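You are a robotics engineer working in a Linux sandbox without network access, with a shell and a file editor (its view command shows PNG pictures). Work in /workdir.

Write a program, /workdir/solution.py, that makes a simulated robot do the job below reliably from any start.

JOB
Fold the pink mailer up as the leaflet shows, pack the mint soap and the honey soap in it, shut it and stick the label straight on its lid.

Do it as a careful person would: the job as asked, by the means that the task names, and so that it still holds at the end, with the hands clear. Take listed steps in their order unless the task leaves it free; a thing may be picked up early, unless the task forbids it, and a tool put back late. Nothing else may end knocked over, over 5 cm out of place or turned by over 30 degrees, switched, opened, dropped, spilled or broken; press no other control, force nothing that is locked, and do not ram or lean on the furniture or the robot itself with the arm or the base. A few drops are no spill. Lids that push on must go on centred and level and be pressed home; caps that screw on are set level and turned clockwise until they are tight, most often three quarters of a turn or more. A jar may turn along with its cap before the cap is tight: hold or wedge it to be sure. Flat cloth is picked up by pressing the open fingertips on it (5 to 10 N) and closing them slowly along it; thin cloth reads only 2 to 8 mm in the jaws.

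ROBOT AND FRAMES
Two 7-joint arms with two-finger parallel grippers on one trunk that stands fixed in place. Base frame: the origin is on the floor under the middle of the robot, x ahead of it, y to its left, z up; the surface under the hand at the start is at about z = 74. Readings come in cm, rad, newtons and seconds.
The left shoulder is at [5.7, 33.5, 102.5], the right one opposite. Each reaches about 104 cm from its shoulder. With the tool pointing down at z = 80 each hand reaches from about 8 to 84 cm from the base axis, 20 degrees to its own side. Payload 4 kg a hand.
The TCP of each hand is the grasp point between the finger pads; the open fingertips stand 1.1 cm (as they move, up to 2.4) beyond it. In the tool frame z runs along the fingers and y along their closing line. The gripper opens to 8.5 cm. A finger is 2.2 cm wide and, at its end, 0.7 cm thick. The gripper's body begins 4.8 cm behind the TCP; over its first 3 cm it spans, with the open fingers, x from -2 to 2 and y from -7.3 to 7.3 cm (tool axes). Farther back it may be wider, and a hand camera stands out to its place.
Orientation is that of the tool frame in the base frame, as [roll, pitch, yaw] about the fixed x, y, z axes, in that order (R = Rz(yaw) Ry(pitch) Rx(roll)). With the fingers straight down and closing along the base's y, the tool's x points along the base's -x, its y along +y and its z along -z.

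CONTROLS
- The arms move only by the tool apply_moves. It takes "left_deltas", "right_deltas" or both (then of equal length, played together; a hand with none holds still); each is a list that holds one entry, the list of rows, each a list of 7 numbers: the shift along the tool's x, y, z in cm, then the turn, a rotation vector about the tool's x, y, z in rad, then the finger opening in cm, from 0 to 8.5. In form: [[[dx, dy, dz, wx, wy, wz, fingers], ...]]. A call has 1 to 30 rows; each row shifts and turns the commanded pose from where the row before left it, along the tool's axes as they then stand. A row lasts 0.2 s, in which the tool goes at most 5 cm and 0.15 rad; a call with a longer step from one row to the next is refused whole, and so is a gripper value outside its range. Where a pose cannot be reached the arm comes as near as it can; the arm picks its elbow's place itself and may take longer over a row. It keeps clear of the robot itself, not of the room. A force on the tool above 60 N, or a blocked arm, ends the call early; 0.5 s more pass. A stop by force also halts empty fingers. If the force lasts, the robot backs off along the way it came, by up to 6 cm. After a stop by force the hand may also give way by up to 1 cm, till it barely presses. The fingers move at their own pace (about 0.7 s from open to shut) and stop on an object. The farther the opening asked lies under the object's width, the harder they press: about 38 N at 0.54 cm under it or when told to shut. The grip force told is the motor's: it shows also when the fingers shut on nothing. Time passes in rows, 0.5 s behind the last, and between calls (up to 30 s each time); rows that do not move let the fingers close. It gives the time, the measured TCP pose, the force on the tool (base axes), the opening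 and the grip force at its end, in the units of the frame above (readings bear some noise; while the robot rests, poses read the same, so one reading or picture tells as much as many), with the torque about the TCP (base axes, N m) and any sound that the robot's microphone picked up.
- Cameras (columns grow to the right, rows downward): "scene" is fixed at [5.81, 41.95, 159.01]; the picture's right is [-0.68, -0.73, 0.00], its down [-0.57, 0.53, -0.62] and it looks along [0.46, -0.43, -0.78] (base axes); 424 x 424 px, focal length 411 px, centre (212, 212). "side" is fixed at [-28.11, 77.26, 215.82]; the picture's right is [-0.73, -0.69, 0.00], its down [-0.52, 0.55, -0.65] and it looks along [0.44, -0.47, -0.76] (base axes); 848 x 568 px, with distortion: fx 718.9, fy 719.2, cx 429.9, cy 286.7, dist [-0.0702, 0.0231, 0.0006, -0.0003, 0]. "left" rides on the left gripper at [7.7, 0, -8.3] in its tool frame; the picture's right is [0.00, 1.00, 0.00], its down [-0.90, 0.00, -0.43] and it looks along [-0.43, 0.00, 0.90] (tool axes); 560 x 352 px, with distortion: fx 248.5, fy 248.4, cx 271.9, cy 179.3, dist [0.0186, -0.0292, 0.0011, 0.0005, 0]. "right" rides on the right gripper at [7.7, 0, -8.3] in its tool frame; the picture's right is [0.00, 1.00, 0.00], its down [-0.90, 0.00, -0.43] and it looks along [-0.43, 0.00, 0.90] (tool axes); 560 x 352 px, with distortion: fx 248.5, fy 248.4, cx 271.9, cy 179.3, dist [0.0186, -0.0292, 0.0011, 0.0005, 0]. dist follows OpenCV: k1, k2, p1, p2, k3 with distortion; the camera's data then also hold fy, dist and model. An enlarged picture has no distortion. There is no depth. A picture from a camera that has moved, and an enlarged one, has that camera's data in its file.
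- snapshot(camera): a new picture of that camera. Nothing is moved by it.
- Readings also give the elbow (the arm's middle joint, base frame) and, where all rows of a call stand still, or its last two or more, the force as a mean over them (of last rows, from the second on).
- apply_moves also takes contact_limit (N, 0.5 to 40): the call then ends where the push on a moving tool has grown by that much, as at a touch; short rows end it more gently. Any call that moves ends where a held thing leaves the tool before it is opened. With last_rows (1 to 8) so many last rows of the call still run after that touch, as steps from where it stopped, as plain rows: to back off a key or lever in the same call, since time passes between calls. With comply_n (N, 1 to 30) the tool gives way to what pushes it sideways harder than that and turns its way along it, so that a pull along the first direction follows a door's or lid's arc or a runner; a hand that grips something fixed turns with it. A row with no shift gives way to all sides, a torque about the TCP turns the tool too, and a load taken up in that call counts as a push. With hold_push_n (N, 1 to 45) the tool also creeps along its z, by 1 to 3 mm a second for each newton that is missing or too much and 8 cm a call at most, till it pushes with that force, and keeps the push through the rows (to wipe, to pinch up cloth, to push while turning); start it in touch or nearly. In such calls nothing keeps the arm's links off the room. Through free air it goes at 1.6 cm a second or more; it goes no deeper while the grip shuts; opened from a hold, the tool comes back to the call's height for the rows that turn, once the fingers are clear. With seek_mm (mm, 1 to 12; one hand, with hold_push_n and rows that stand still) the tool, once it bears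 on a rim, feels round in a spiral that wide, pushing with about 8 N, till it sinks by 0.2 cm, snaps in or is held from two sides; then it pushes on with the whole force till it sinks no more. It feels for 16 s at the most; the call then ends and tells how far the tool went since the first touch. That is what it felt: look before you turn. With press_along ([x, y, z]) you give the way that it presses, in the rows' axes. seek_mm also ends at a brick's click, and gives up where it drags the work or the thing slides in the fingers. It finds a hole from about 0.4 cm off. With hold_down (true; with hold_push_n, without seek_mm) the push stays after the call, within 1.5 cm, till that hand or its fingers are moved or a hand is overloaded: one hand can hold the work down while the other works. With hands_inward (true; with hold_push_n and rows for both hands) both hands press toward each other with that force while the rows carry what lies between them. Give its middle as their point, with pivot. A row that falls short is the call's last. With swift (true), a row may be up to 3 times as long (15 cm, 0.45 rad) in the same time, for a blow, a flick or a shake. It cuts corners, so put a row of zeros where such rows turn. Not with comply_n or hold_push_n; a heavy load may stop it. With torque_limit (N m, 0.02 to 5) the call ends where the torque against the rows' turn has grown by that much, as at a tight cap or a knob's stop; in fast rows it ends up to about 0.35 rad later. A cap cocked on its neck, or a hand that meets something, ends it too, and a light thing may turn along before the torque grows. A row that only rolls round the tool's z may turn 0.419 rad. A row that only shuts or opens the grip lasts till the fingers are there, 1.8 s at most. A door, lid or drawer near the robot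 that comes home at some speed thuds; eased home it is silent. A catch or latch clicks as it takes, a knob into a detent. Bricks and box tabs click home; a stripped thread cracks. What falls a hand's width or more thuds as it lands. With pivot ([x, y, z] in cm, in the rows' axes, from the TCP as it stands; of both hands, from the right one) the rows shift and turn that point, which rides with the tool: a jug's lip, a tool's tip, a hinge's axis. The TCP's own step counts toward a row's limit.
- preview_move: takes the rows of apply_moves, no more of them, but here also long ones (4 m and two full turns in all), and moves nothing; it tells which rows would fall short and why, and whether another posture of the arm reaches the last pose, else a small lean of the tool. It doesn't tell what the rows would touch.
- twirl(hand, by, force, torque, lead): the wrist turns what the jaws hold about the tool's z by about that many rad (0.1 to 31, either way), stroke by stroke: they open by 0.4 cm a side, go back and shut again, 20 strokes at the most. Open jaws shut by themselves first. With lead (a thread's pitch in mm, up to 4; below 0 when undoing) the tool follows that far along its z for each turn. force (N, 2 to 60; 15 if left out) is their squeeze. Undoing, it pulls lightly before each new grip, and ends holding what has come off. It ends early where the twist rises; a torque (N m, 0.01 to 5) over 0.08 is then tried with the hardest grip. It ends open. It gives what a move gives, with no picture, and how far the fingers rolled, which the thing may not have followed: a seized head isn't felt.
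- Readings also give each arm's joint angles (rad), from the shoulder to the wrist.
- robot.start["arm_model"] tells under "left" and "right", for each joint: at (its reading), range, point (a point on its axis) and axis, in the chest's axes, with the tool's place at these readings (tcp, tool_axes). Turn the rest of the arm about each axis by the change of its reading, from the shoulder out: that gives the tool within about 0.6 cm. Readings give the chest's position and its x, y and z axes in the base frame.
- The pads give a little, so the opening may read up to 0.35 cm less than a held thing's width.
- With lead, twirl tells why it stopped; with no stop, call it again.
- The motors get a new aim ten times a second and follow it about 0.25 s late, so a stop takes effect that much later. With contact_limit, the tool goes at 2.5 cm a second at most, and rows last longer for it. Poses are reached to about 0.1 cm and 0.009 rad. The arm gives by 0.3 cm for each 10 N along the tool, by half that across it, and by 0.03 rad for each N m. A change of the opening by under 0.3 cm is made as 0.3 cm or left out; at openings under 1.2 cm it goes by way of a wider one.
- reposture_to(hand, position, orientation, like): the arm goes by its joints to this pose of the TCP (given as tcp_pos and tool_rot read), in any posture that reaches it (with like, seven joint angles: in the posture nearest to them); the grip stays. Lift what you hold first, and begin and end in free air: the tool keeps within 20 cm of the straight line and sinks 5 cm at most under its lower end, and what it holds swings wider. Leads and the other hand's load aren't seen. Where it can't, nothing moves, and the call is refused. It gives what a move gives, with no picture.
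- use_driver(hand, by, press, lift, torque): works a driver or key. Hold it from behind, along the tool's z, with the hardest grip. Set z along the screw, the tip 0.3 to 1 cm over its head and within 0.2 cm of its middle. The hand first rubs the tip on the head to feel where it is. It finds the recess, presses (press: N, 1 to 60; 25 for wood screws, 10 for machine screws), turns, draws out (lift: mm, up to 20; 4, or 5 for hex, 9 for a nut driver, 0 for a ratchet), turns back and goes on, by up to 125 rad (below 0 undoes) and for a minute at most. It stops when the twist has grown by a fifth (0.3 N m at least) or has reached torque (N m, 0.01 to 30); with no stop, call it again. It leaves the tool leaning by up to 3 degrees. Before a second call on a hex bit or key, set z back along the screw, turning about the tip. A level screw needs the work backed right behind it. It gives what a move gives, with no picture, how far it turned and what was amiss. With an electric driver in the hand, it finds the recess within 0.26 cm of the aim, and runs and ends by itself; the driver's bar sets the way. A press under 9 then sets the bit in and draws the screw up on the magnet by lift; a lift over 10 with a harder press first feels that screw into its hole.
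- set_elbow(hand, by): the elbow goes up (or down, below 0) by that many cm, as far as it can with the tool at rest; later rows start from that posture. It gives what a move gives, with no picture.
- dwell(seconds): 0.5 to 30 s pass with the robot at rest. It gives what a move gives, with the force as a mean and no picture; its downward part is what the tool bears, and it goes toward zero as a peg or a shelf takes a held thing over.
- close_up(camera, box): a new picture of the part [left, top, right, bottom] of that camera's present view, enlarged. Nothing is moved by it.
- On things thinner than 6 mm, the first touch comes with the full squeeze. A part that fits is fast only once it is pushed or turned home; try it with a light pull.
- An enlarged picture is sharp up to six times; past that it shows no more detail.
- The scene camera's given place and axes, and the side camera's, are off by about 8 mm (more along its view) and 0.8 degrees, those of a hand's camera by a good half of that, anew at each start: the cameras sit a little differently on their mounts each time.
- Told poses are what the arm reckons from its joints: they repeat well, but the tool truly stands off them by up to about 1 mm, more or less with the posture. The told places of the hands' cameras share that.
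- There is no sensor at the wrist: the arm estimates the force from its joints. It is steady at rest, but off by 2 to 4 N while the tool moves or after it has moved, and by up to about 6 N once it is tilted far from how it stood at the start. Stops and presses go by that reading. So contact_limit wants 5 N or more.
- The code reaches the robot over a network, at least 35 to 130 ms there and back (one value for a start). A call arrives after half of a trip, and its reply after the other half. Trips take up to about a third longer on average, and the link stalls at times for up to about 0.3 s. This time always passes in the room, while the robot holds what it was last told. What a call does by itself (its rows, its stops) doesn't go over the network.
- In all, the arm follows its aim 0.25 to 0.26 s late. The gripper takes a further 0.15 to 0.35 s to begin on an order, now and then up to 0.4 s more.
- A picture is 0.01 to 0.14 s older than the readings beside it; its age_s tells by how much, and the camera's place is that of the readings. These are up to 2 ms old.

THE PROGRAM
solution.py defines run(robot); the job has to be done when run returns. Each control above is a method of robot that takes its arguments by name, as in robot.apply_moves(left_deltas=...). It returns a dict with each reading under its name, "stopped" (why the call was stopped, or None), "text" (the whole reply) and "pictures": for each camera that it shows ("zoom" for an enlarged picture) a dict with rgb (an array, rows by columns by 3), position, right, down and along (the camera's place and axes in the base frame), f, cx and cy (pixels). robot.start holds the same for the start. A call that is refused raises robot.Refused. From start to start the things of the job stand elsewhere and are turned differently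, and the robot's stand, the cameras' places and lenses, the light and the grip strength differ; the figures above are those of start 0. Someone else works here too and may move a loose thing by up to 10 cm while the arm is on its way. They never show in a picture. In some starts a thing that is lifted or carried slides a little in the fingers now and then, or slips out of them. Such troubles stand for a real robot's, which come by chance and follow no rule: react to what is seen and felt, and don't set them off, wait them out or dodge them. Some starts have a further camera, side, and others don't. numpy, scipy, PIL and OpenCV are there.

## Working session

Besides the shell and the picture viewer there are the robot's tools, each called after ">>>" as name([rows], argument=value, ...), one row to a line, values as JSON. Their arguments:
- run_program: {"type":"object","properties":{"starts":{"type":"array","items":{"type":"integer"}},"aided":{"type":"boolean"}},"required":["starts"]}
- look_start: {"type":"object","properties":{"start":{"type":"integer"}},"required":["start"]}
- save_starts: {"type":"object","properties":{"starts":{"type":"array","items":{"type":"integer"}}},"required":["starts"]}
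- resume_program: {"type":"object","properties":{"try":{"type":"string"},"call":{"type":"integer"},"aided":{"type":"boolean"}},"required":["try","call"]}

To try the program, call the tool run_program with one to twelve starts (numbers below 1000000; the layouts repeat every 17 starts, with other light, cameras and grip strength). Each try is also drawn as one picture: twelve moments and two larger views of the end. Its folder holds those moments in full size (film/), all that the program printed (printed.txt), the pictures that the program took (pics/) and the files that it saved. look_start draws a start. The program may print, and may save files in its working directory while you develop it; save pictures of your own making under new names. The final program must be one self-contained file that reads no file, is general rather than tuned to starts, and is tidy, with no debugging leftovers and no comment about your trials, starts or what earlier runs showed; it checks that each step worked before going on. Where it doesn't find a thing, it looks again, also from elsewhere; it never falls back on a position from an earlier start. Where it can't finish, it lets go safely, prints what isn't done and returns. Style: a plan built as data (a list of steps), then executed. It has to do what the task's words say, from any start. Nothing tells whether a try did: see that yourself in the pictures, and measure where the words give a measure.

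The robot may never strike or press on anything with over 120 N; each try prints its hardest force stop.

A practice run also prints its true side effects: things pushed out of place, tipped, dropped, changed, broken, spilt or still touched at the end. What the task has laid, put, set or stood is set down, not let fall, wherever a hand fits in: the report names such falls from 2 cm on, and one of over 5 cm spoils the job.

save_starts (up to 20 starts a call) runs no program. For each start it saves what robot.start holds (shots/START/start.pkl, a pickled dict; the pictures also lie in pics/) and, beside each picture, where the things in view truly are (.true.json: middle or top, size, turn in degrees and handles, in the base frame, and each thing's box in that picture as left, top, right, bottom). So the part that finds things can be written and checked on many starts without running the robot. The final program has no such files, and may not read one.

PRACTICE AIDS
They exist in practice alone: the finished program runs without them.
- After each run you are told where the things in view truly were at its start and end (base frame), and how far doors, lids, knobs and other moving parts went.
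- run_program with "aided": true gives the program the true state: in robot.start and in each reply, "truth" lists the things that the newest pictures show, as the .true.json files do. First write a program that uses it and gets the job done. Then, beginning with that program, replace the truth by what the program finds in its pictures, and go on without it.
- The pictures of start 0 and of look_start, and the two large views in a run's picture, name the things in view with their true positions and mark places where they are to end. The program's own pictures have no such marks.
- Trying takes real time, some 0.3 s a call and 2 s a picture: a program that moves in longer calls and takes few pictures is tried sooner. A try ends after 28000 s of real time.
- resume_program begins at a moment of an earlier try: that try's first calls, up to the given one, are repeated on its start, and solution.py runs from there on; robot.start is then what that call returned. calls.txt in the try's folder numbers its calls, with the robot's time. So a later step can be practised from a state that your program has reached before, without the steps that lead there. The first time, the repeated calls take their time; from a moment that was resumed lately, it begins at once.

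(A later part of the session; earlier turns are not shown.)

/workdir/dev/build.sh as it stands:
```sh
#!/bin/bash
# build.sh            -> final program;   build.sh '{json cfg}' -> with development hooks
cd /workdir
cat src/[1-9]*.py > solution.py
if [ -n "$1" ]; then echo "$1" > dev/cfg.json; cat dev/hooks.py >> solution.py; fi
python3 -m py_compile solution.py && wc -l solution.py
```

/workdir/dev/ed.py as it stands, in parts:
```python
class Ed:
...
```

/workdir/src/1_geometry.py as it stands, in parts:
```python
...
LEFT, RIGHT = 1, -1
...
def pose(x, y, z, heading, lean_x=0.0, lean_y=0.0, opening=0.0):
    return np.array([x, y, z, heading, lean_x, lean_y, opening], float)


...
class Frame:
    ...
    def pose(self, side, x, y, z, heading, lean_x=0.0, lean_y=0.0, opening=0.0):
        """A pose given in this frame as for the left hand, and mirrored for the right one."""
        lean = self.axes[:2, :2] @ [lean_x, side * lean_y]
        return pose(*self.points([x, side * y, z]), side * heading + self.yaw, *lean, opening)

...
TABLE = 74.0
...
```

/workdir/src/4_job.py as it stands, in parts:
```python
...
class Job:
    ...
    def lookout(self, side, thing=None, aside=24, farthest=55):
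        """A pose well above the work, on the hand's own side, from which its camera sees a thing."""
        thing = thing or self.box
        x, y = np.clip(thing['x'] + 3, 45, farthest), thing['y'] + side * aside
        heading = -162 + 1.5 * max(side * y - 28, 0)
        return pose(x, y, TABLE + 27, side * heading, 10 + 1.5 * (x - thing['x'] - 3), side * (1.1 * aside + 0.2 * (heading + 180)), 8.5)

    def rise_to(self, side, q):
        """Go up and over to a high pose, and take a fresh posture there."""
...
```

```bash
cd /workdir; cat src/5_*.py src/6_*.py dev/hooks.py dev/ed.py
```

```text
# ---------------------------------------------------------------- the label

def label_place(job):
    """Where the leaflet shows the label: straight, and right of the lid's middle."""
    return Frame(*Frame.of(job.box).points([0, -2.2, BOX_HEIGHT]), job.box['yaw'])


def label_grip(frame, side, slant, x=-2.45, z=0.3, opening=2.2):
    """The hand lies nearly level and comes at a slant to a corner of the label's free end."""
    return frame.pose(side, x, 1.3, z, -90 - slant, -78 * cos(slant), 78 * sin(slant), opening)


def label_landing(frame, side, slant, height, opening=0.0):
    """The pose that holds the label's end at a height, sloping down to where its far edge is to lie."""
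    q = label_grip(frame, side, slant, LABEL_LENGTH / 2 - math.sqrt(5.9 ** 2 - min(height, 3.8) ** 2), height, opening)
    return swung(q, q[:3], frame.axes[:, 1] * 28)


def choose_label_hand(job):
    """The hand and the slant with which both the stand and the lid are most easily reached."""
    def ease(choice):
        grip = label_grip(Frame.of(job.label), *choice)
        poses = (grip, raised(offset(grip, z=6), 22), label_landing(label_place(job), *choice, 2.1))
        return min(8, *map(job.hands.arms[choice[0]].ease, poses)) - 0.1 * abs(choice[1] - 60)
    return max(((side, slant) for side in BOTH for slant in (45, 52, 60, 68, 75)), key=ease)


def watch_label(job, side):
    job.rise_to(side, job.lookout(side, job.label, 14 if side == RIGHT else 26, 45))
    return job.views([side])


def take_label(job):
    hands = job.hands
    label = job.find_label(watch_label(job, RIGHT), job.label)
    if not label:
        raise Trouble('the label is not on its stand')
    job.label = label
    side, job.slant = choose_label_hand(job)
    grip = label_grip(Frame.of(label), side, job.slant)
    job.rise_to(-side, job.lookout(-side, label, 14 if side == LEFT else 26, 45))
    job.rise_to(side, raised(offset(grip, z=6), 22))
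    hands.move(side, offset(grip, z=6))
    seen, agreement = job.sight.settle(job.views([-side]), LABEL, 'white', label)
    if agreement < 0.3 or apart(seen, label) > 0.6:
        raise Trouble('the label has moved')
    hands.move(side, grip, step=1)
    hands.grip(side, 1.3, settle=0)
    hands.grip(side, 0)
    job.label_hand = side
    hands.lift(side, 6, step=1)
    over = label_grip(label_place(job), side, job.slant, z=9, opening=0.0)
    hands.move(side, [np.r_[hands.aim[side][:2], over[2:3], hands.aim[side][3:]], over], step=3, most_turn=5)


def label_is_taken(job):
    if job.label_hand and job.find_label(watch_label(job, -job.label_hand), job.label):
        job.label_hand = None
    return bool(job.label_hand)


def see_far_edge(job, side):
    """Where the label's landed far edge lies on the lid: how far off its place along X and Y, and how far turned."""
    views = job.views([side])
    box, _ = job.sight.fit(views, MAILER, 'pink', job.box, PLACE)
    if apart(box, job.box) > 0.6:
        raise Trouble('the mailer has moved')
    job.box = box
    place = label_place(job)
    guess = dict(Frame(*place.points([LABEL_LENGTH / 2, 0, 0]), place.yaw).state(), end=15.0)
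    guess = job.sight.search(views, LABEL_END, guess, [place.points([x, y, 0])[:2] for x in np.arange(2, 5, 0.4) for y in np.arange(-2, 2.1, 0.4)], [place.yaw])
    edge, agreement = job.sight.fit(views, LABEL_END, 'white', guess, {**PLACE, 'end': 5.0}, (16, 12, 8, 5, 3, 3))
    if agreement < 0.3:
        raise Trouble('the label is not to be seen on the lid')
    x, y, _ = place.local(Frame.of(edge).origin)
    return x - LABEL_LENGTH / 2, y, wrap(edge['yaw'] - place.yaw)


def lay_label(job):
    """Land the label's far edge, set it right by sight, pin it with the other hand and let the rest down."""
    hands, side = job.hands, job.label_hand
    if not side:
        return
    job.rise_to(-side, job.lookout(-side))
    job.measure(job.views([-side]))
    aim = label_place(job)

    def landing(*heights, opening=0.0):
        return [label_landing(aim, side, job.slant, height, opening) for height in heights]

    def pin():
        return label_place(job).pose(-side, 2.6, 0.4, 0, -180, 0, 10)

    hands.move(side, landing(8, 4.8), step=2, most_turn=5)
    hands.move(-side, [raised(shifted(pin(), job.along(2, 0, 0)), 24), shifted(pin(), job.along(2, 0, 11))])
    for last in (False, False, False, True):
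        hands.move(side, landing(3.8, 3.3, 2.8, 2.1), step=0.5, settle=1)
        x, y, yaw = see_far_edge(job, -side)
        if last or (math.hypot(x, y) < 0.25 and abs(yaw) < 1.2):
            break
        hands.move(side, landing(2.8, 3.3, 3.8, 4.8), step=0.7)
        edge = aim.points([LABEL_LENGTH / 2, 0, 0]) - job.along(x, y, 0)
        aim = Frame(*(edge - turn(UP * (aim.yaw - yaw))[:, 0] * LABEL_LENGTH / 2), aim.yaw - yaw)
        hands.move(side, landing(4.8), step=1, most_turn=3)
    job.press(-side, pin(), 0.4)
    hands.grip(side, 1.3)
    job.label_hand = None
    hands.move(side, offset(hands.aim[side], z=5), step=0.7)
    hands.move(side, raised(offset(hands.aim[side], z=4), 23))
    hands.lift(-side, 3)


def label_lies_right(job):
    if job.label_hand:
        return False
    job.look()
    place = label_place(job).state()
    label, agreement = job.sight.settle(job.views(), LABEL, 'white', place)
    job.label = label
    return agreement > 0.5 and apart(label, place) < 1.5 and abs(wrap(label['yaw'] - place['yaw'])) < 8


def press_label(job):
    """Dab the label down all over, from its far edge to its near one; this also presses the lid home."""
    frame = Frame.of(job.label)
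    dabs = [frame.pose(RIGHT, x, 0, 0, -180, 0, 0, opening) for opening in (0.0, 3.6) for x in (2.5, 0.8, -0.8, -2.5)]
    job.approach(RIGHT, shifted(dabs[0], UP * 1.5), glance=True)
    for dab in dabs:
        if job.hands.aim[RIGHT][6] != dab[6]:
            job.hands.grip(RIGHT, dab[6], settle=3)
        job.hands.move(RIGHT, [shifted(dab, UP * height) for height in (1.5, 0.3, -0.5, -0.5, -0.5, -0.5, 1.5)], step=0.7)


# ---------------------------------------------------------------- the plan

Step = namedtuple('Step', 'text action check subject', defaults=((),))
TRIES = 4


def folded(**least):
    """A check that looks at the mailer and tells whether its hinges stand folded by at least these angles."""
    least = {hinge.replace('_', ' '): angle for hinge, angle in least.items()}

    def check(job, *_):
        job.look(*least)
        if any(job.box[hinge] < angle for hinge, angle in least.items()):
            return False
        job.box.update({hinge: 90.0 for hinge in least if hinge not in LOOSE_HINGES})
        return True
    return check


def wall_is_latched(job, side):
    return folded(**{NAME[side] + '_outer': 78})(job) and side in job.latched


PLAN = [
    Step('find the mailer, the soaps and the label', survey, all_found),
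    Step('move the mint soap out of the way', park_soap, out_of_the_way, ('mint',)),
    Step('move the honey soap out of the way', park_soap, out_of_the_way, ('honey',)),
    Step('lay the blank straight', slide_blank, in_place),
    Step('raise the front wall', raise_front, folded(floor=-10, front=65)),
    Step('raise the back wall', raise_back, folded(back=80)),
    Step('draw the box to its place', draw_box, box_in_place),
    Step('fold the left ears in', fold_ears, folded(left_front_ear=40, left_back_ear=40), (LEFT,)),
    Step('fold the right ears in', fold_ears, folded(right_front_ear=40, right_back_ear=40), (RIGHT,)),
    Step('roll the left wall over', roll_wall, wall_is_latched, (LEFT,)),
    Step('roll the right wall over', roll_wall, wall_is_latched, (RIGHT,)),
    Step('pack the mint soap', pack_soap, soap_is_packed, ('mint', 2.2, 4.3)),
    Step('pack the honey soap', pack_soap, soap_is_packed, ('honey', -2.0)),
    Step('fold the right wing in', fold_right_wing, folded(right_wing=70)),
    Step('bend the tuck flap', bend_tuck, folded(tuck=40)),
    Step('fold the left wing in', fold_left_wing, folded(left_wing=70)),
    Step('shut the lid', shut_lid, folded(lid=78, tuck=75)),
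    Step('take the label', take_label, label_is_taken),
    Step('lay the label straight on the lid', lay_label, label_lies_right),
    Step('press the label on', press_label, label_lies_right),
]


def carry_out(job, step):
    """Do a step and check it; do it again while the check fails."""
    for _ in range(TRIES):
        try:
            step.action(job, *step.subject)
        except Trouble as trouble:
            print(f'{step.text}: {trouble}')
            job.let_go()
        with suppress(Trouble):
            if step.check(job, *step.subject):
                return True
    return False


def run(robot):
    job = Job(robot)
    for index, step in enumerate(PLAN):
        if not carry_out(job, step):
            job.let_go()
            print('Not done: ' + '; '.join(step.text for step in PLAN[index:]))
            return
    print('The mailer is folded, packed, shut and labelled.')


# ================================================================ development hooks
import pickle, json, os, time, traceback
np.set_printoptions(precision=1, suppress=True, linewidth=220)
CFG = json.load(open('/workdir/dev/cfg.json'))
TRUE_NAME = {'front wall': 'front', 'back wall': 'back', 'lid': 'lid', 'tuck flap': 'tuck'}
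for _n in ('left', 'right'):
    TRUE_NAME.update({f'{_n} front ear': f'{_n} front ear', f'{_n} back ear': f'{_n} back ear', f'{_n} outer wall': f'{_n} outer',
                      f'{_n} wall top': f'{_n} top', f'{_n} inner wall': f'{_n} inner', f'{_n} lid wing': f'{_n} wing'})
short = lambda n: ''.join(w[0] for w in n.split()) if ' ' in n else n[0].upper()


class Spy:
    def __init__(s, robot):
        s.r = robot; s.calls = 0; s.T = {}; s.Refused = robot.Refused; s.start = robot.start; s.time = 0; s.job = None; s.pic = 0; s.peak = 0

    def __getattr__(s, name):
        def call(**kw):
            s.calls += 1
            out = getattr(s.r, name)(**kw)
            s.time = out.get('time', s.time)
            if name in ('snapshot', 'close_up'): s.pic = s.calls
            for t in out.get('truth', []): s.T[t['name']] = dict(t, when=s.calls)
            if name == 'apply_moves' and s.job and s.job.box:
                F = Frame.of(s.job.box); f = [np.array(out[h + '_wrist_force']) @ F.axes for h in ('left', 'right')]
                s.peak = max(s.peak, *map(np.linalg.norm, f))
                extra = [l[:170] for l in out['text'].split('\n') if l.strip() and not l.startswith(('time', 'left_', 'right_', 'chest', 'left joints', 'right joints'))]
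                where = [f'{fr.name}:{fr.lineno}' for fr in traceback.extract_stack() if fr.name not in ('call', 'move', 'run', 'carry_out', '_carry', '<module>', '_run_code', '_run_module_as_main')]
                line = f'    {s.calls} t{s.time:.0f} {where[-1] if where else ""} ' + ' '.join(h[0] + str(v.round().astype(int)) + 'g%.2f' % out[h + '_grip_width'] for h, v in zip(('left', 'right'), f)) + ' ' + s.angles(s.calls) + ' ' + ' '.join(extra)
                print(line, file=LOG, flush=True)
                if any('heard' not in e for e in extra): print(line)
            return out
        return call

    def true_box(s, since):
        out = {TRUE_NAME[n[12:]]: t['now'] for n, t in s.T.items() if n[12:] in TRUE_NAME and t['when'] >= since and 'now' in t}
        t = s.T.get('pink mailer')
        if t and t['when'] >= since: out.update(x=t['centre'][0], y=t['centre'][1], yaw=wrap(t['yaw'] + 90), tilt=t['tilt'])
        return out

    def angles(s, since):
        T = s.true_box(since)
        out = ' '.join('%s%.0f' % (short(k), v) for k, v in sorted(T.items()) if k not in ('x', 'y', 'yaw', 'tilt') and abs(v) > 0.6)
        if 'x' in T: out += ' box%s %.0f/%s' % (Frame.of(s.job.box).local(np.array([T['x'], T['y'], 74]))[:2], wrap(T['yaw'] - s.job.box['yaw']), T['tilt'])
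        return out


def say(*a):
    print(*a); print(*a, file=LOG, flush=True)


_fit, _measure, _glance, _carry = Sight.fit, Job.measure, Job.glance, carry_out
def fit(self, *a, **k):
    self.last = _fit(self, *a, **k)
    return self.last
Sight.fit = fit


def measure(job, views, hinges=()):
    spy = job.robot; before = dict(job.box)
    try: _measure(job, views, hinges)
    finally:
        T = spy.true_box(spy.calls - len(views) + 1); B = job.box
        pickle.dump(dict(before=before, after=B, truth=T, hinges=hinges, n=len(views), mounts=job.sight.mounts), open(f'look_{spy.calls:03d}.pkl', 'wb'))
        err = '' if 'x' not in T else 'err %.2f %.2f %.1f' % (B['x'] - T['x'], B['y'] - T['y'], wrap(B['yaw'] - T['yaw']))
        say(f'  look@{spy.calls} ({B["x"]:.1f} {B["y"]:.1f} {B["yaw"]:.1f}) ag {job.sight.last[1]:.2f}', err,
            ' '.join('%s%.0f/%s' % (short(k), B.get(k, 0), '%.0f' % T[k] if k in T else '?') for k in MAILER if k in B or abs(T.get(k, 0)) > 2))
    if CFG.get('truth'): job.box.update({k: v for k, v in T.items() if k in job.box})
Job.measure = measure


def glance(job):
    try: _glance(job)
    finally:
        st, ag = job.sight.last
        print(f'  glance@{job.robot.calls} ag {ag:.2f} d {apart(st, job.box):.2f} {st["yaw"] - job.box["yaw"]:.1f}', file=LOG, flush=True)
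Job.glance = glance


_edge, _lies, _choose = see_far_edge, label_lies_right, choose_label_hand
def true_label(job):
    t = job.robot.T.get('label'); b = job.robot.T.get('pink mailer')
    if not t or not b: return ''
    F = Frame(*b['centre'][:2], 74, b['yaw'] + 90)
    return 'true label %s yaw %.1f tilt %s' % (F.local(np.array(t['centre'])), wrap(t['yaw'] + 90 - F.yaw), t['tilt'])
def see_far_edge(job, side):
    out = _edge(job, side); say('  edge@%d %.2f %.2f %.1f ag %.2f end %.0f' % (job.robot.calls, *out, job.sight.last[1], job.sight.last[0]['end']), true_label(job)); return out
def label_lies_right(job):
    out = _lies(job)
    if not job.label_hand: say('  label', Frame.of(job.box).local(Frame.of(job.label).origin), 'yaw %.1f ag %.2f' % (wrap(job.label['yaw'] - job.box['yaw']), job.sight.last[1]), true_label(job))
    return out
def choose_label_hand(job):
    out = _choose(job); say('  hand', out); return out
PLAN = [s._replace(check=label_lies_right) if s.check is _lies else s for s in PLAN]


def run(robot):
    global LOG
    LOG = open('log.txt', 'w')
    spy, first = Spy(robot), 0
    if CFG.get('resume'):
        folder, first = CFG['resume']
        job, spy.calls = pickle.load(open(f'/workdir/runs/{folder}/step_{first}.pkl', 'rb'))
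        first = CFG.get('first', first)
        job = thaw(job); vars(job).setdefault('latched', set()); job.robot = job.hands.robot = spy
    else:
        job = Job(spy)
    spy.job = job
    for index, step in list(enumerate(PLAN))[first:CFG.get('last', 99) + 1]:
        pickle.dump((freeze(job), spy.calls), open(f'step_{index}.pkl', 'wb'))
        say(f'STEP {index} call {spy.calls} t{spy.time:.0f} {step.text}'); spy.peak = 0
        ok = carry_out(job, step)
        if index == 0 and ok: say('  edges', job.table.near_edge, job.table.far_edge, 'places', round(job.blank_place['x'], 1), round(job.box_place['x'], 1), round(job.box_place['y'], 1))
        print('  peak %.0f' % spy.peak, file=LOG)
        if not ok:
            say('FAILED', step.text); job.let_go(); return
    pickle.dump((freeze(job), spy.calls), open(f'step_{index + 1}.pkl', 'wb'))
    say(f'DONE call {spy.calls} t{spy.time:.0f}')


def freeze(o):
    if type(o) in (Job, Hands, Sight, Table, Arm): return ('obj', type(o).__name__, {k: freeze(v) for k, v in vars(o).items() if k not in ('robot', 'last')})
    if isinstance(o, dict): return {k: freeze(v) for k, v in o.items() if k != 'pictures'}
    return o


def thaw(o):
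    if isinstance(o, tuple) and len(o) == 3 and o[0] == 'obj':
        new = object.__new__(globals()[o[1]]); vars(new).update({k: thaw(v) for k, v in o[2].items()}); return new
    if isinstance(o, dict): return {k: thaw(v) for k, v in o.items()}
    return o
class Ed:
    def __init__(s,name):
        import glob
        s.p=name if '/' in name else glob.glob(f'/workdir/src/{name}*.py')[0]; s.s=open(s.p).read()
    def __call__(s,a,b):
        assert s.s.count(a)==1,(s.s.count(a),a)
        s.s=s.s.replace(a,b); open(s.p,'w').write(s.s); return s
    def cut(s,a,b,new):
        i=s.s.index(a); j=s.s.index(b,i) if b else len(s.s)
        s.s=s.s[:i]+new+s.s[j:]; open(s.p,'w').write(s.s); return s
```

```bash
cd /workdir; cat dev/t8.py; cat dev/vis.py; ls runs | tail -8; ls shots | head -80 | tr '\n' ' '; nproc
```

```text
exec(open('/workdir/dev/vis.py').read())
import pickle
class R: start=pickle.load(open('/workdir/shots/8/start.pkl','rb'))
E=[30,30,20,20,30,40,25,20,30,21,30,19,30,25,25,25,19]
for s in range(17):
    t=truth(s)['label']; job=Job(R); job.label=dict(x=t['centre'][0],y=t['centre'][1],z=81.5,yaw=t['yaw']+90)
    job.box=dict(x=max(E[s]+10,48)-.5,y=max(Frame.of(job.label).points([3.45,0,0])[1]+36,-3),z=74,yaw=2)
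    c=choose_label_hand(job); grip=label_grip(Frame.of(job.label),*c)
    print(s,[round(v) for v in job.label.values()],round(job.box['y']),c,[round(job.hands.arms[c[0]].ease(q),1) for q in (grip,raised(offset(grip,z=6),22),label_landing(label_place(job),*c,2.1))],
       'watch',[round(job.hands.arms[h].ease(job.lookout(h,job.label,14 if h==RIGHT else 26,45))) for h in BOTH])
    if s in (0,7,11):
        print(job.hands.arms[1].limits.T) if s==0 else 0
        for h,q in ((RIGHT,job.lookout(RIGHT,job.label,14,45)),(RIGHT,job.lookout(RIGHT)),(LEFT,job.lookout(LEFT)),(c[0],label_landing(label_place(job),*c,2.1)),(c[0],grip)):
            a=job.hands.arms[h]; print('    ',h,q,*a.posture(q),a.stretch(q))
import json,glob,sys,time,os
src=''.join(open(f).read() for f in sorted(glob.glob('/workdir/src/[1-9]*.py')))
exec(compile(src,'main','exec'))
np.set_printoptions(precision=2, suppress=True, linewidth=200)
def load(f):
    c=json.load(open(f[:-4]+'.json')); c['rgb']=cv2.imread(f)[:,:,::-1].copy()
    cam=f[:-4].split('_')[-1]
    v=View(cam,c); v.rgb=c['rgb']; v.file=f; return v
def views_of(run,lo=1,hi=9999):
    return [load(f) for f in sorted(glob.glob(run+'/pics/*.png'),key=lambda f:int(os.path.basename(f).split('_')[0])) if lo<=int(os.path.basename(f).split('_')[0])<=hi and ('left' in f or 'right' in f)]
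def truth(s):
    T={}
    for f in glob.glob(f'/workdir/shots/{s%17}/pics/*.true.json'):
        for t in json.load(open(f))['things']: T[t['name']]=t
    return T
def overlay(v,items,mounts,k=2):
    im=cv2.resize(v.rgb[...,::-1],None,fx=k,fy=k,interpolation=cv2.INTER_CUBIC)
    for parts,colour,state in items:
        solids=corners(parts,state); w,n=v.outline(solids,mounts)
        if not len(w): continue
        p=v.project(w@np.vstack(solids),mounts); g,c,kn=v.edges(colour,p,n,3)
        for q,gg,cc,kk in zip(p,g,c,kn):
            col=(0,255,0) if cc>.3 and abs(gg)<1 else (0,255,255) if cc>.3 and abs(gg)<2 else (0,0,255) if kk else (255,0,0)
            cv2.circle(im,tuple(((q+.5)*k-.5).round().astype(int)),1,col,-1)
    return im
def grid(ims,cols,out='/workdir/pics/m.png'):
    ims=list(ims)
    while len(ims)%cols: ims.append(ims[0]*0)
    cv2.imwrite(out,np.vstack([np.hstack(ims[i:i+cols]) for i in range(0,len(ims),cols)]))
def looks(run,n,count=2):
    calls=[l.split() for l in open(f'/workdir/runs/{run}/calls.txt')]
    k=sum(c[-1] in('snapshot','close_up') for c in calls if int(c[0])<=n)
    fs=[f for f in sorted(glob.glob(f'/workdir/runs/{run}/pics/*.png'),key=lambda f:int(os.path.basename(f).split('_')[0])) if not os.path.basename(f).startswith('000')]
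    return [load(f) for f in fs[k-count:k]]
047_start3
047_start4
047_start5
048_start15
048_start2
049_start1
049_start2
050_start2
0 1 10 1001 1002 1003 1004 1005 1006 1007 1008 1009 1010 1011 1012 1013 1014 1015 1016 1017 1018 1019 1020 11 12 13 14 15 16 17 18 19 2 20 21 22 23 24 25 26 27 28 29 3 30 31 32 33 4 46 5 6 63 7 8 80 9 2
```

```bash
cd /workdir; python3 dev/t8.py
```

```text
0 [60, -36, 82, -17] -1 (1, 60) [np.float64(12.7), np.float64(18.8), np.float64(2.9)] watch [19, -3]
[[-3.05 -2.2  -3.05  0.03 -3.05 -2.04 -3.05]
 [ 3.05  2.2   3.05  2.53  3.05  2.04  3.05]]
     -1 [ 45.   -49.9  101.   129.15 -17.15 -25.57   8.5 ] [-1.18  0.4  -0.55  1.65 -0.35  1.21  3.02] 1.3401331818442244 50.162100374649384
     -1 [ 50.5  -24.91 101.   162.    10.   -30.     8.5 ] [-0.57  0.63 -0.73  1.38 -0.13  1.41  2.78] 2.236340669738328e-14 57.05936757873436
     1 [  50.5    23.09  101.   -162.     10.     30.      8.5 ] [-0.55  0.63 -0.74  1.39 -0.13  1.38  2.74] 2.9462189799629764e-14 56.74355434241476
     1 [  45.52   -1.88   81.82 -129.95  -26.19   60.14    0.  ] [-0.34  1.23 -0.81  2.36  0.49 -0.77  2.  ] 8.503926559768576e-14 28.899175595463607
     1 [  58.14  -33.94   81.8  -167.    -17.55   76.      2.2 ] [ 0.19  1.58 -1.07  1.29  1.06 -0.29  1.9 ] 2.4233699410198335e-11 58.339551362040694
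1 [59, -26, 82, 14] 11 (1, 68) [np.float64(18.9), np.float64(12.1), np.float64(3.5)] watch [15, -9]
2 [40, -31, 82, -8] 5 (1, 68) [np.float64(14.2), np.float64(7.4), np.float64(5.9)] watch [15, 10]
3 [31, -18, 82, -34] 16 (1, 60) [np.float64(7.1), np.float64(1.8), np.float64(3.8)] watch [13, 7]
4 [42, -29, 82, 22] 8 (1, 68) [np.float64(11.5), np.float64(6.8), np.float64(6.2)] watch [17, 8]
5 [53, -28, 82, 30] 9 (1, 60) [np.float64(10.8), np.float64(13.0), np.float64(4.2)] watch [20, 1]
6 [58, -24, 82, 25] 14 (1, 60) [np.float64(15.6), np.float64(11.9), np.float64(3.1)] watch [15, -8]
7 [44, -42, 82, -26] -3 (1, 68) [np.float64(10.6), np.float64(8.5), np.float64(6.7)] watch [12, 7]
     -1 [ 45.   -56.1  101.   119.85   7.6  -27.43   8.5 ] [-0.96  0.74 -0.51  1.07 -0.01  1.76  2.59] 2.824006121071928e-14 63.5527794756016
     -1 [ 50.5 -27.  101.  162.   10.  -30.    8.5] [-0.6   0.63 -0.71  1.37 -0.13  1.43  2.81] 1.9195198928640525e-14 57.382785851471255
     1 [  50.5   21.   101.  -162.    10.    30.     8.5] [-0.52  0.63 -0.76  1.4  -0.13  1.36  2.7 ] 4.161698466561297e-14 56.52678142003973
     1 [  45.52   -3.97   81.82 -136.25  -19.05   66.49    0.  ] [-0.46  1.4  -0.98  2.23  0.56 -0.49  2.12] 9.236250517117156e-14 32.67905299319807
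     1 [  41.97  -39.86   81.8  -184.      5.44   77.81    2.2 ] [ 0.26  1.77 -1.4   1.35  0.69  0.    2.62] 5.389751510776103e-14 56.95924339827489
8 [51, -25, 82, -8] 11 (1, 68) [np.float64(17.3), np.float64(12.0), np.float64(3.5)] watch [18, 2]
9 [41, -41, 82, 18] -3 (1, 75) [np.float64(17.7), np.float64(12.8), np.float64(10.0)] watch [11, 6]
10 [51, -43, 82, -28] -3 (1, 60) [np.float64(10.2), np.float64(11.1), np.float64(3.5)] watch [15, 8]
11 [30, -29, 82, 20] 8 (-1, 60) [np.float64(-0.9), np.float64(0.2), np.float64(5.8)] watch [10, 3]
     -1 [ 45.   -42.9  101.   139.65  28.45 -23.47   8.5 ] [-0.67  0.8  -0.61  1.08  0.08  1.93  2.53] 2.0767243528674006e-14 63.546222833098824
     -1 [ 50.5  -15.72 101.   162.    10.   -30.     8.5 ] [-0.43  0.64 -0.8   1.4  -0.11  1.3   2.59] 1.726787743424748e-14 56.54021567534409
     1 [  50.5    32.28  101.   -155.58   10.     31.28    8.5 ] [-0.68  0.66 -0.67  1.32 -0.14  1.51  2.81] 6.781238847987105e-14 58.56702185103693
     -1 [ 45.61   4.71  81.82 133.95 -21.93 -61.82   0.  ] [-0.31  1.24 -0.86  2.28  0.5  -0.66  1.99] 4.5102326161156334e-14 31.845779951214343
     -1 [ 27.84 -30.96  81.8  170.   -13.54 -76.82   2.2 ] [-1.92  1.95 -1.36  2.1   0.66  1.19  3.02] 0.5359578369154656 36.11720388055292
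12 [59, -35, 82, -2] 1 (1, 68) [np.float64(16.2), np.float64(20.3), np.float64(6.1)] watch [19, -3]
13 [42, -32, 82, 11] 5 (1, 68) [np.float64(14.9), np.float64(7.9), np.float64(6.0)] watch [16, 9]
14 [39, -33, 82, -32] 2 (1, 60) [np.float64(15.6), np.float64(9.3), np.float64(2.4)] watch [14, 8]
15 [36, -31, 82, -10] 4 (1, 68) [np.float64(12.9), np.float64(5.7), np.float64(5.9)] watch [13, 7]
16 [43, -36, 82, 15] 1 (1, 68) [np.float64(16.5), np.float64(11.9), np.float64(6.1)] watch [15, 9]
```

```bash
cd /workdir; cat > dev/e.py <<'E'
exec(open('/workdir/dev/ed.py').read())
Ed('4')('''        heading = -162 + 1.5 * max(side * y - 28, 0)
        return pose(x, y, TABLE + 27, side * heading, 10 + 1.5 * (x - thing['x'] - 3), side * (1.1 * aside + 0.2 * (heading + 180)), 8.5)
''','''        lean = 10 + 1.5 * (x - thing['x'] - 3)
        heading = -162 + 1.5 * max(side * y - 28, 0) + 1.2 * max(10 - lean, 0)
        return pose(x, y, TABLE + 27, side * heading, lean, side * (1.1 * aside + 0.2 * (heading + 180)), 8.5)
''')
Ed('5')('''    job.rise_to(side, job.lookout(side, job.label, 14 if side == RIGHT else 26, 45))
''','''    job.rise_to(side, job.lookout(side, job.label, 14 if side == RIGHT else 26, 50))
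''')('''14 if side == LEFT else 26, 45))''','''14 if side == LEFT else 26, 50))''')
E
python3 dev/e.py; sed -i 's/26,45)/26,50)/; s/14,45)/14,50)/' dev/t8.py; python3 dev/t8.py | grep -v '^  ' | sed 's/np.float64//g'
```

```text
0 [60, -36, 82, -17] -1 (1, 60) [(12.7), (18.8), (2.9)] watch [20, 14]
[[-3.05 -2.2  -3.05  0.03 -3.05 -2.04 -3.05]
 [ 3.05  2.2   3.05  2.53  3.05  2.04  3.05]]
1 [59, -26, 82, 14] 11 (1, 68) [(18.9), (12.1), (3.5)] watch [21, 11]
2 [40, -31, 82, -8] 5 (1, 68) [(14.2), (7.4), (5.9)] watch [15, 10]
3 [31, -18, 82, -34] 16 (1, 60) [(7.1), (1.8), (3.8)] watch [13, 7]
4 [42, -29, 82, 22] 8 (1, 68) [(11.5), (6.8), (6.2)] watch [17, 8]
5 [53, -28, 82, 30] 9 (1, 60) [(10.8), (13.0), (4.2)] watch [17, 12]
6 [58, -24, 82, 25] 14 (1, 60) [(15.6), (11.9), (3.1)] watch [21, 11]
7 [44, -42, 82, -26] -3 (1, 68) [(10.6), (8.5), (6.7)] watch [10, 5]
8 [51, -25, 82, -8] 11 (1, 68) [(17.3), (12.0), (3.5)] watch [17, 11]
9 [41, -41, 82, 18] -3 (1, 75) [(17.7), (12.8), (10.0)] watch [11, 6]
10 [51, -43, 82, -28] -3 (1, 60) [(10.2), (11.1), (3.5)] watch [10, 4]
11 [30, -29, 82, 20] 8 (-1, 60) [(-0.9), (0.2), (5.8)] watch [10, 3]
12 [59, -35, 82, -2] 1 (1, 68) [(16.2), (20.3), (6.1)] watch [20, 14]
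13 [42, -32, 82, 11] 5 (1, 68) [(14.9), (7.9), (6.0)] watch [16, 9]
14 [39, -33, 82, -32] 2 (1, 60) [(15.6), (9.3), (2.4)] watch [14, 8]
15 [36, -31, 82, -10] 4 (1, 68) [(12.9), (5.7), (5.9)] watch [13, 7]
16 [43, -36, 82, 15] 1 (1, 68) [(16.5), (11.9), (6.1)] watch [13, 9]
```

```bash
cd /workdir; dev/build.sh '{}'
```

```text
1536 solution.py
```

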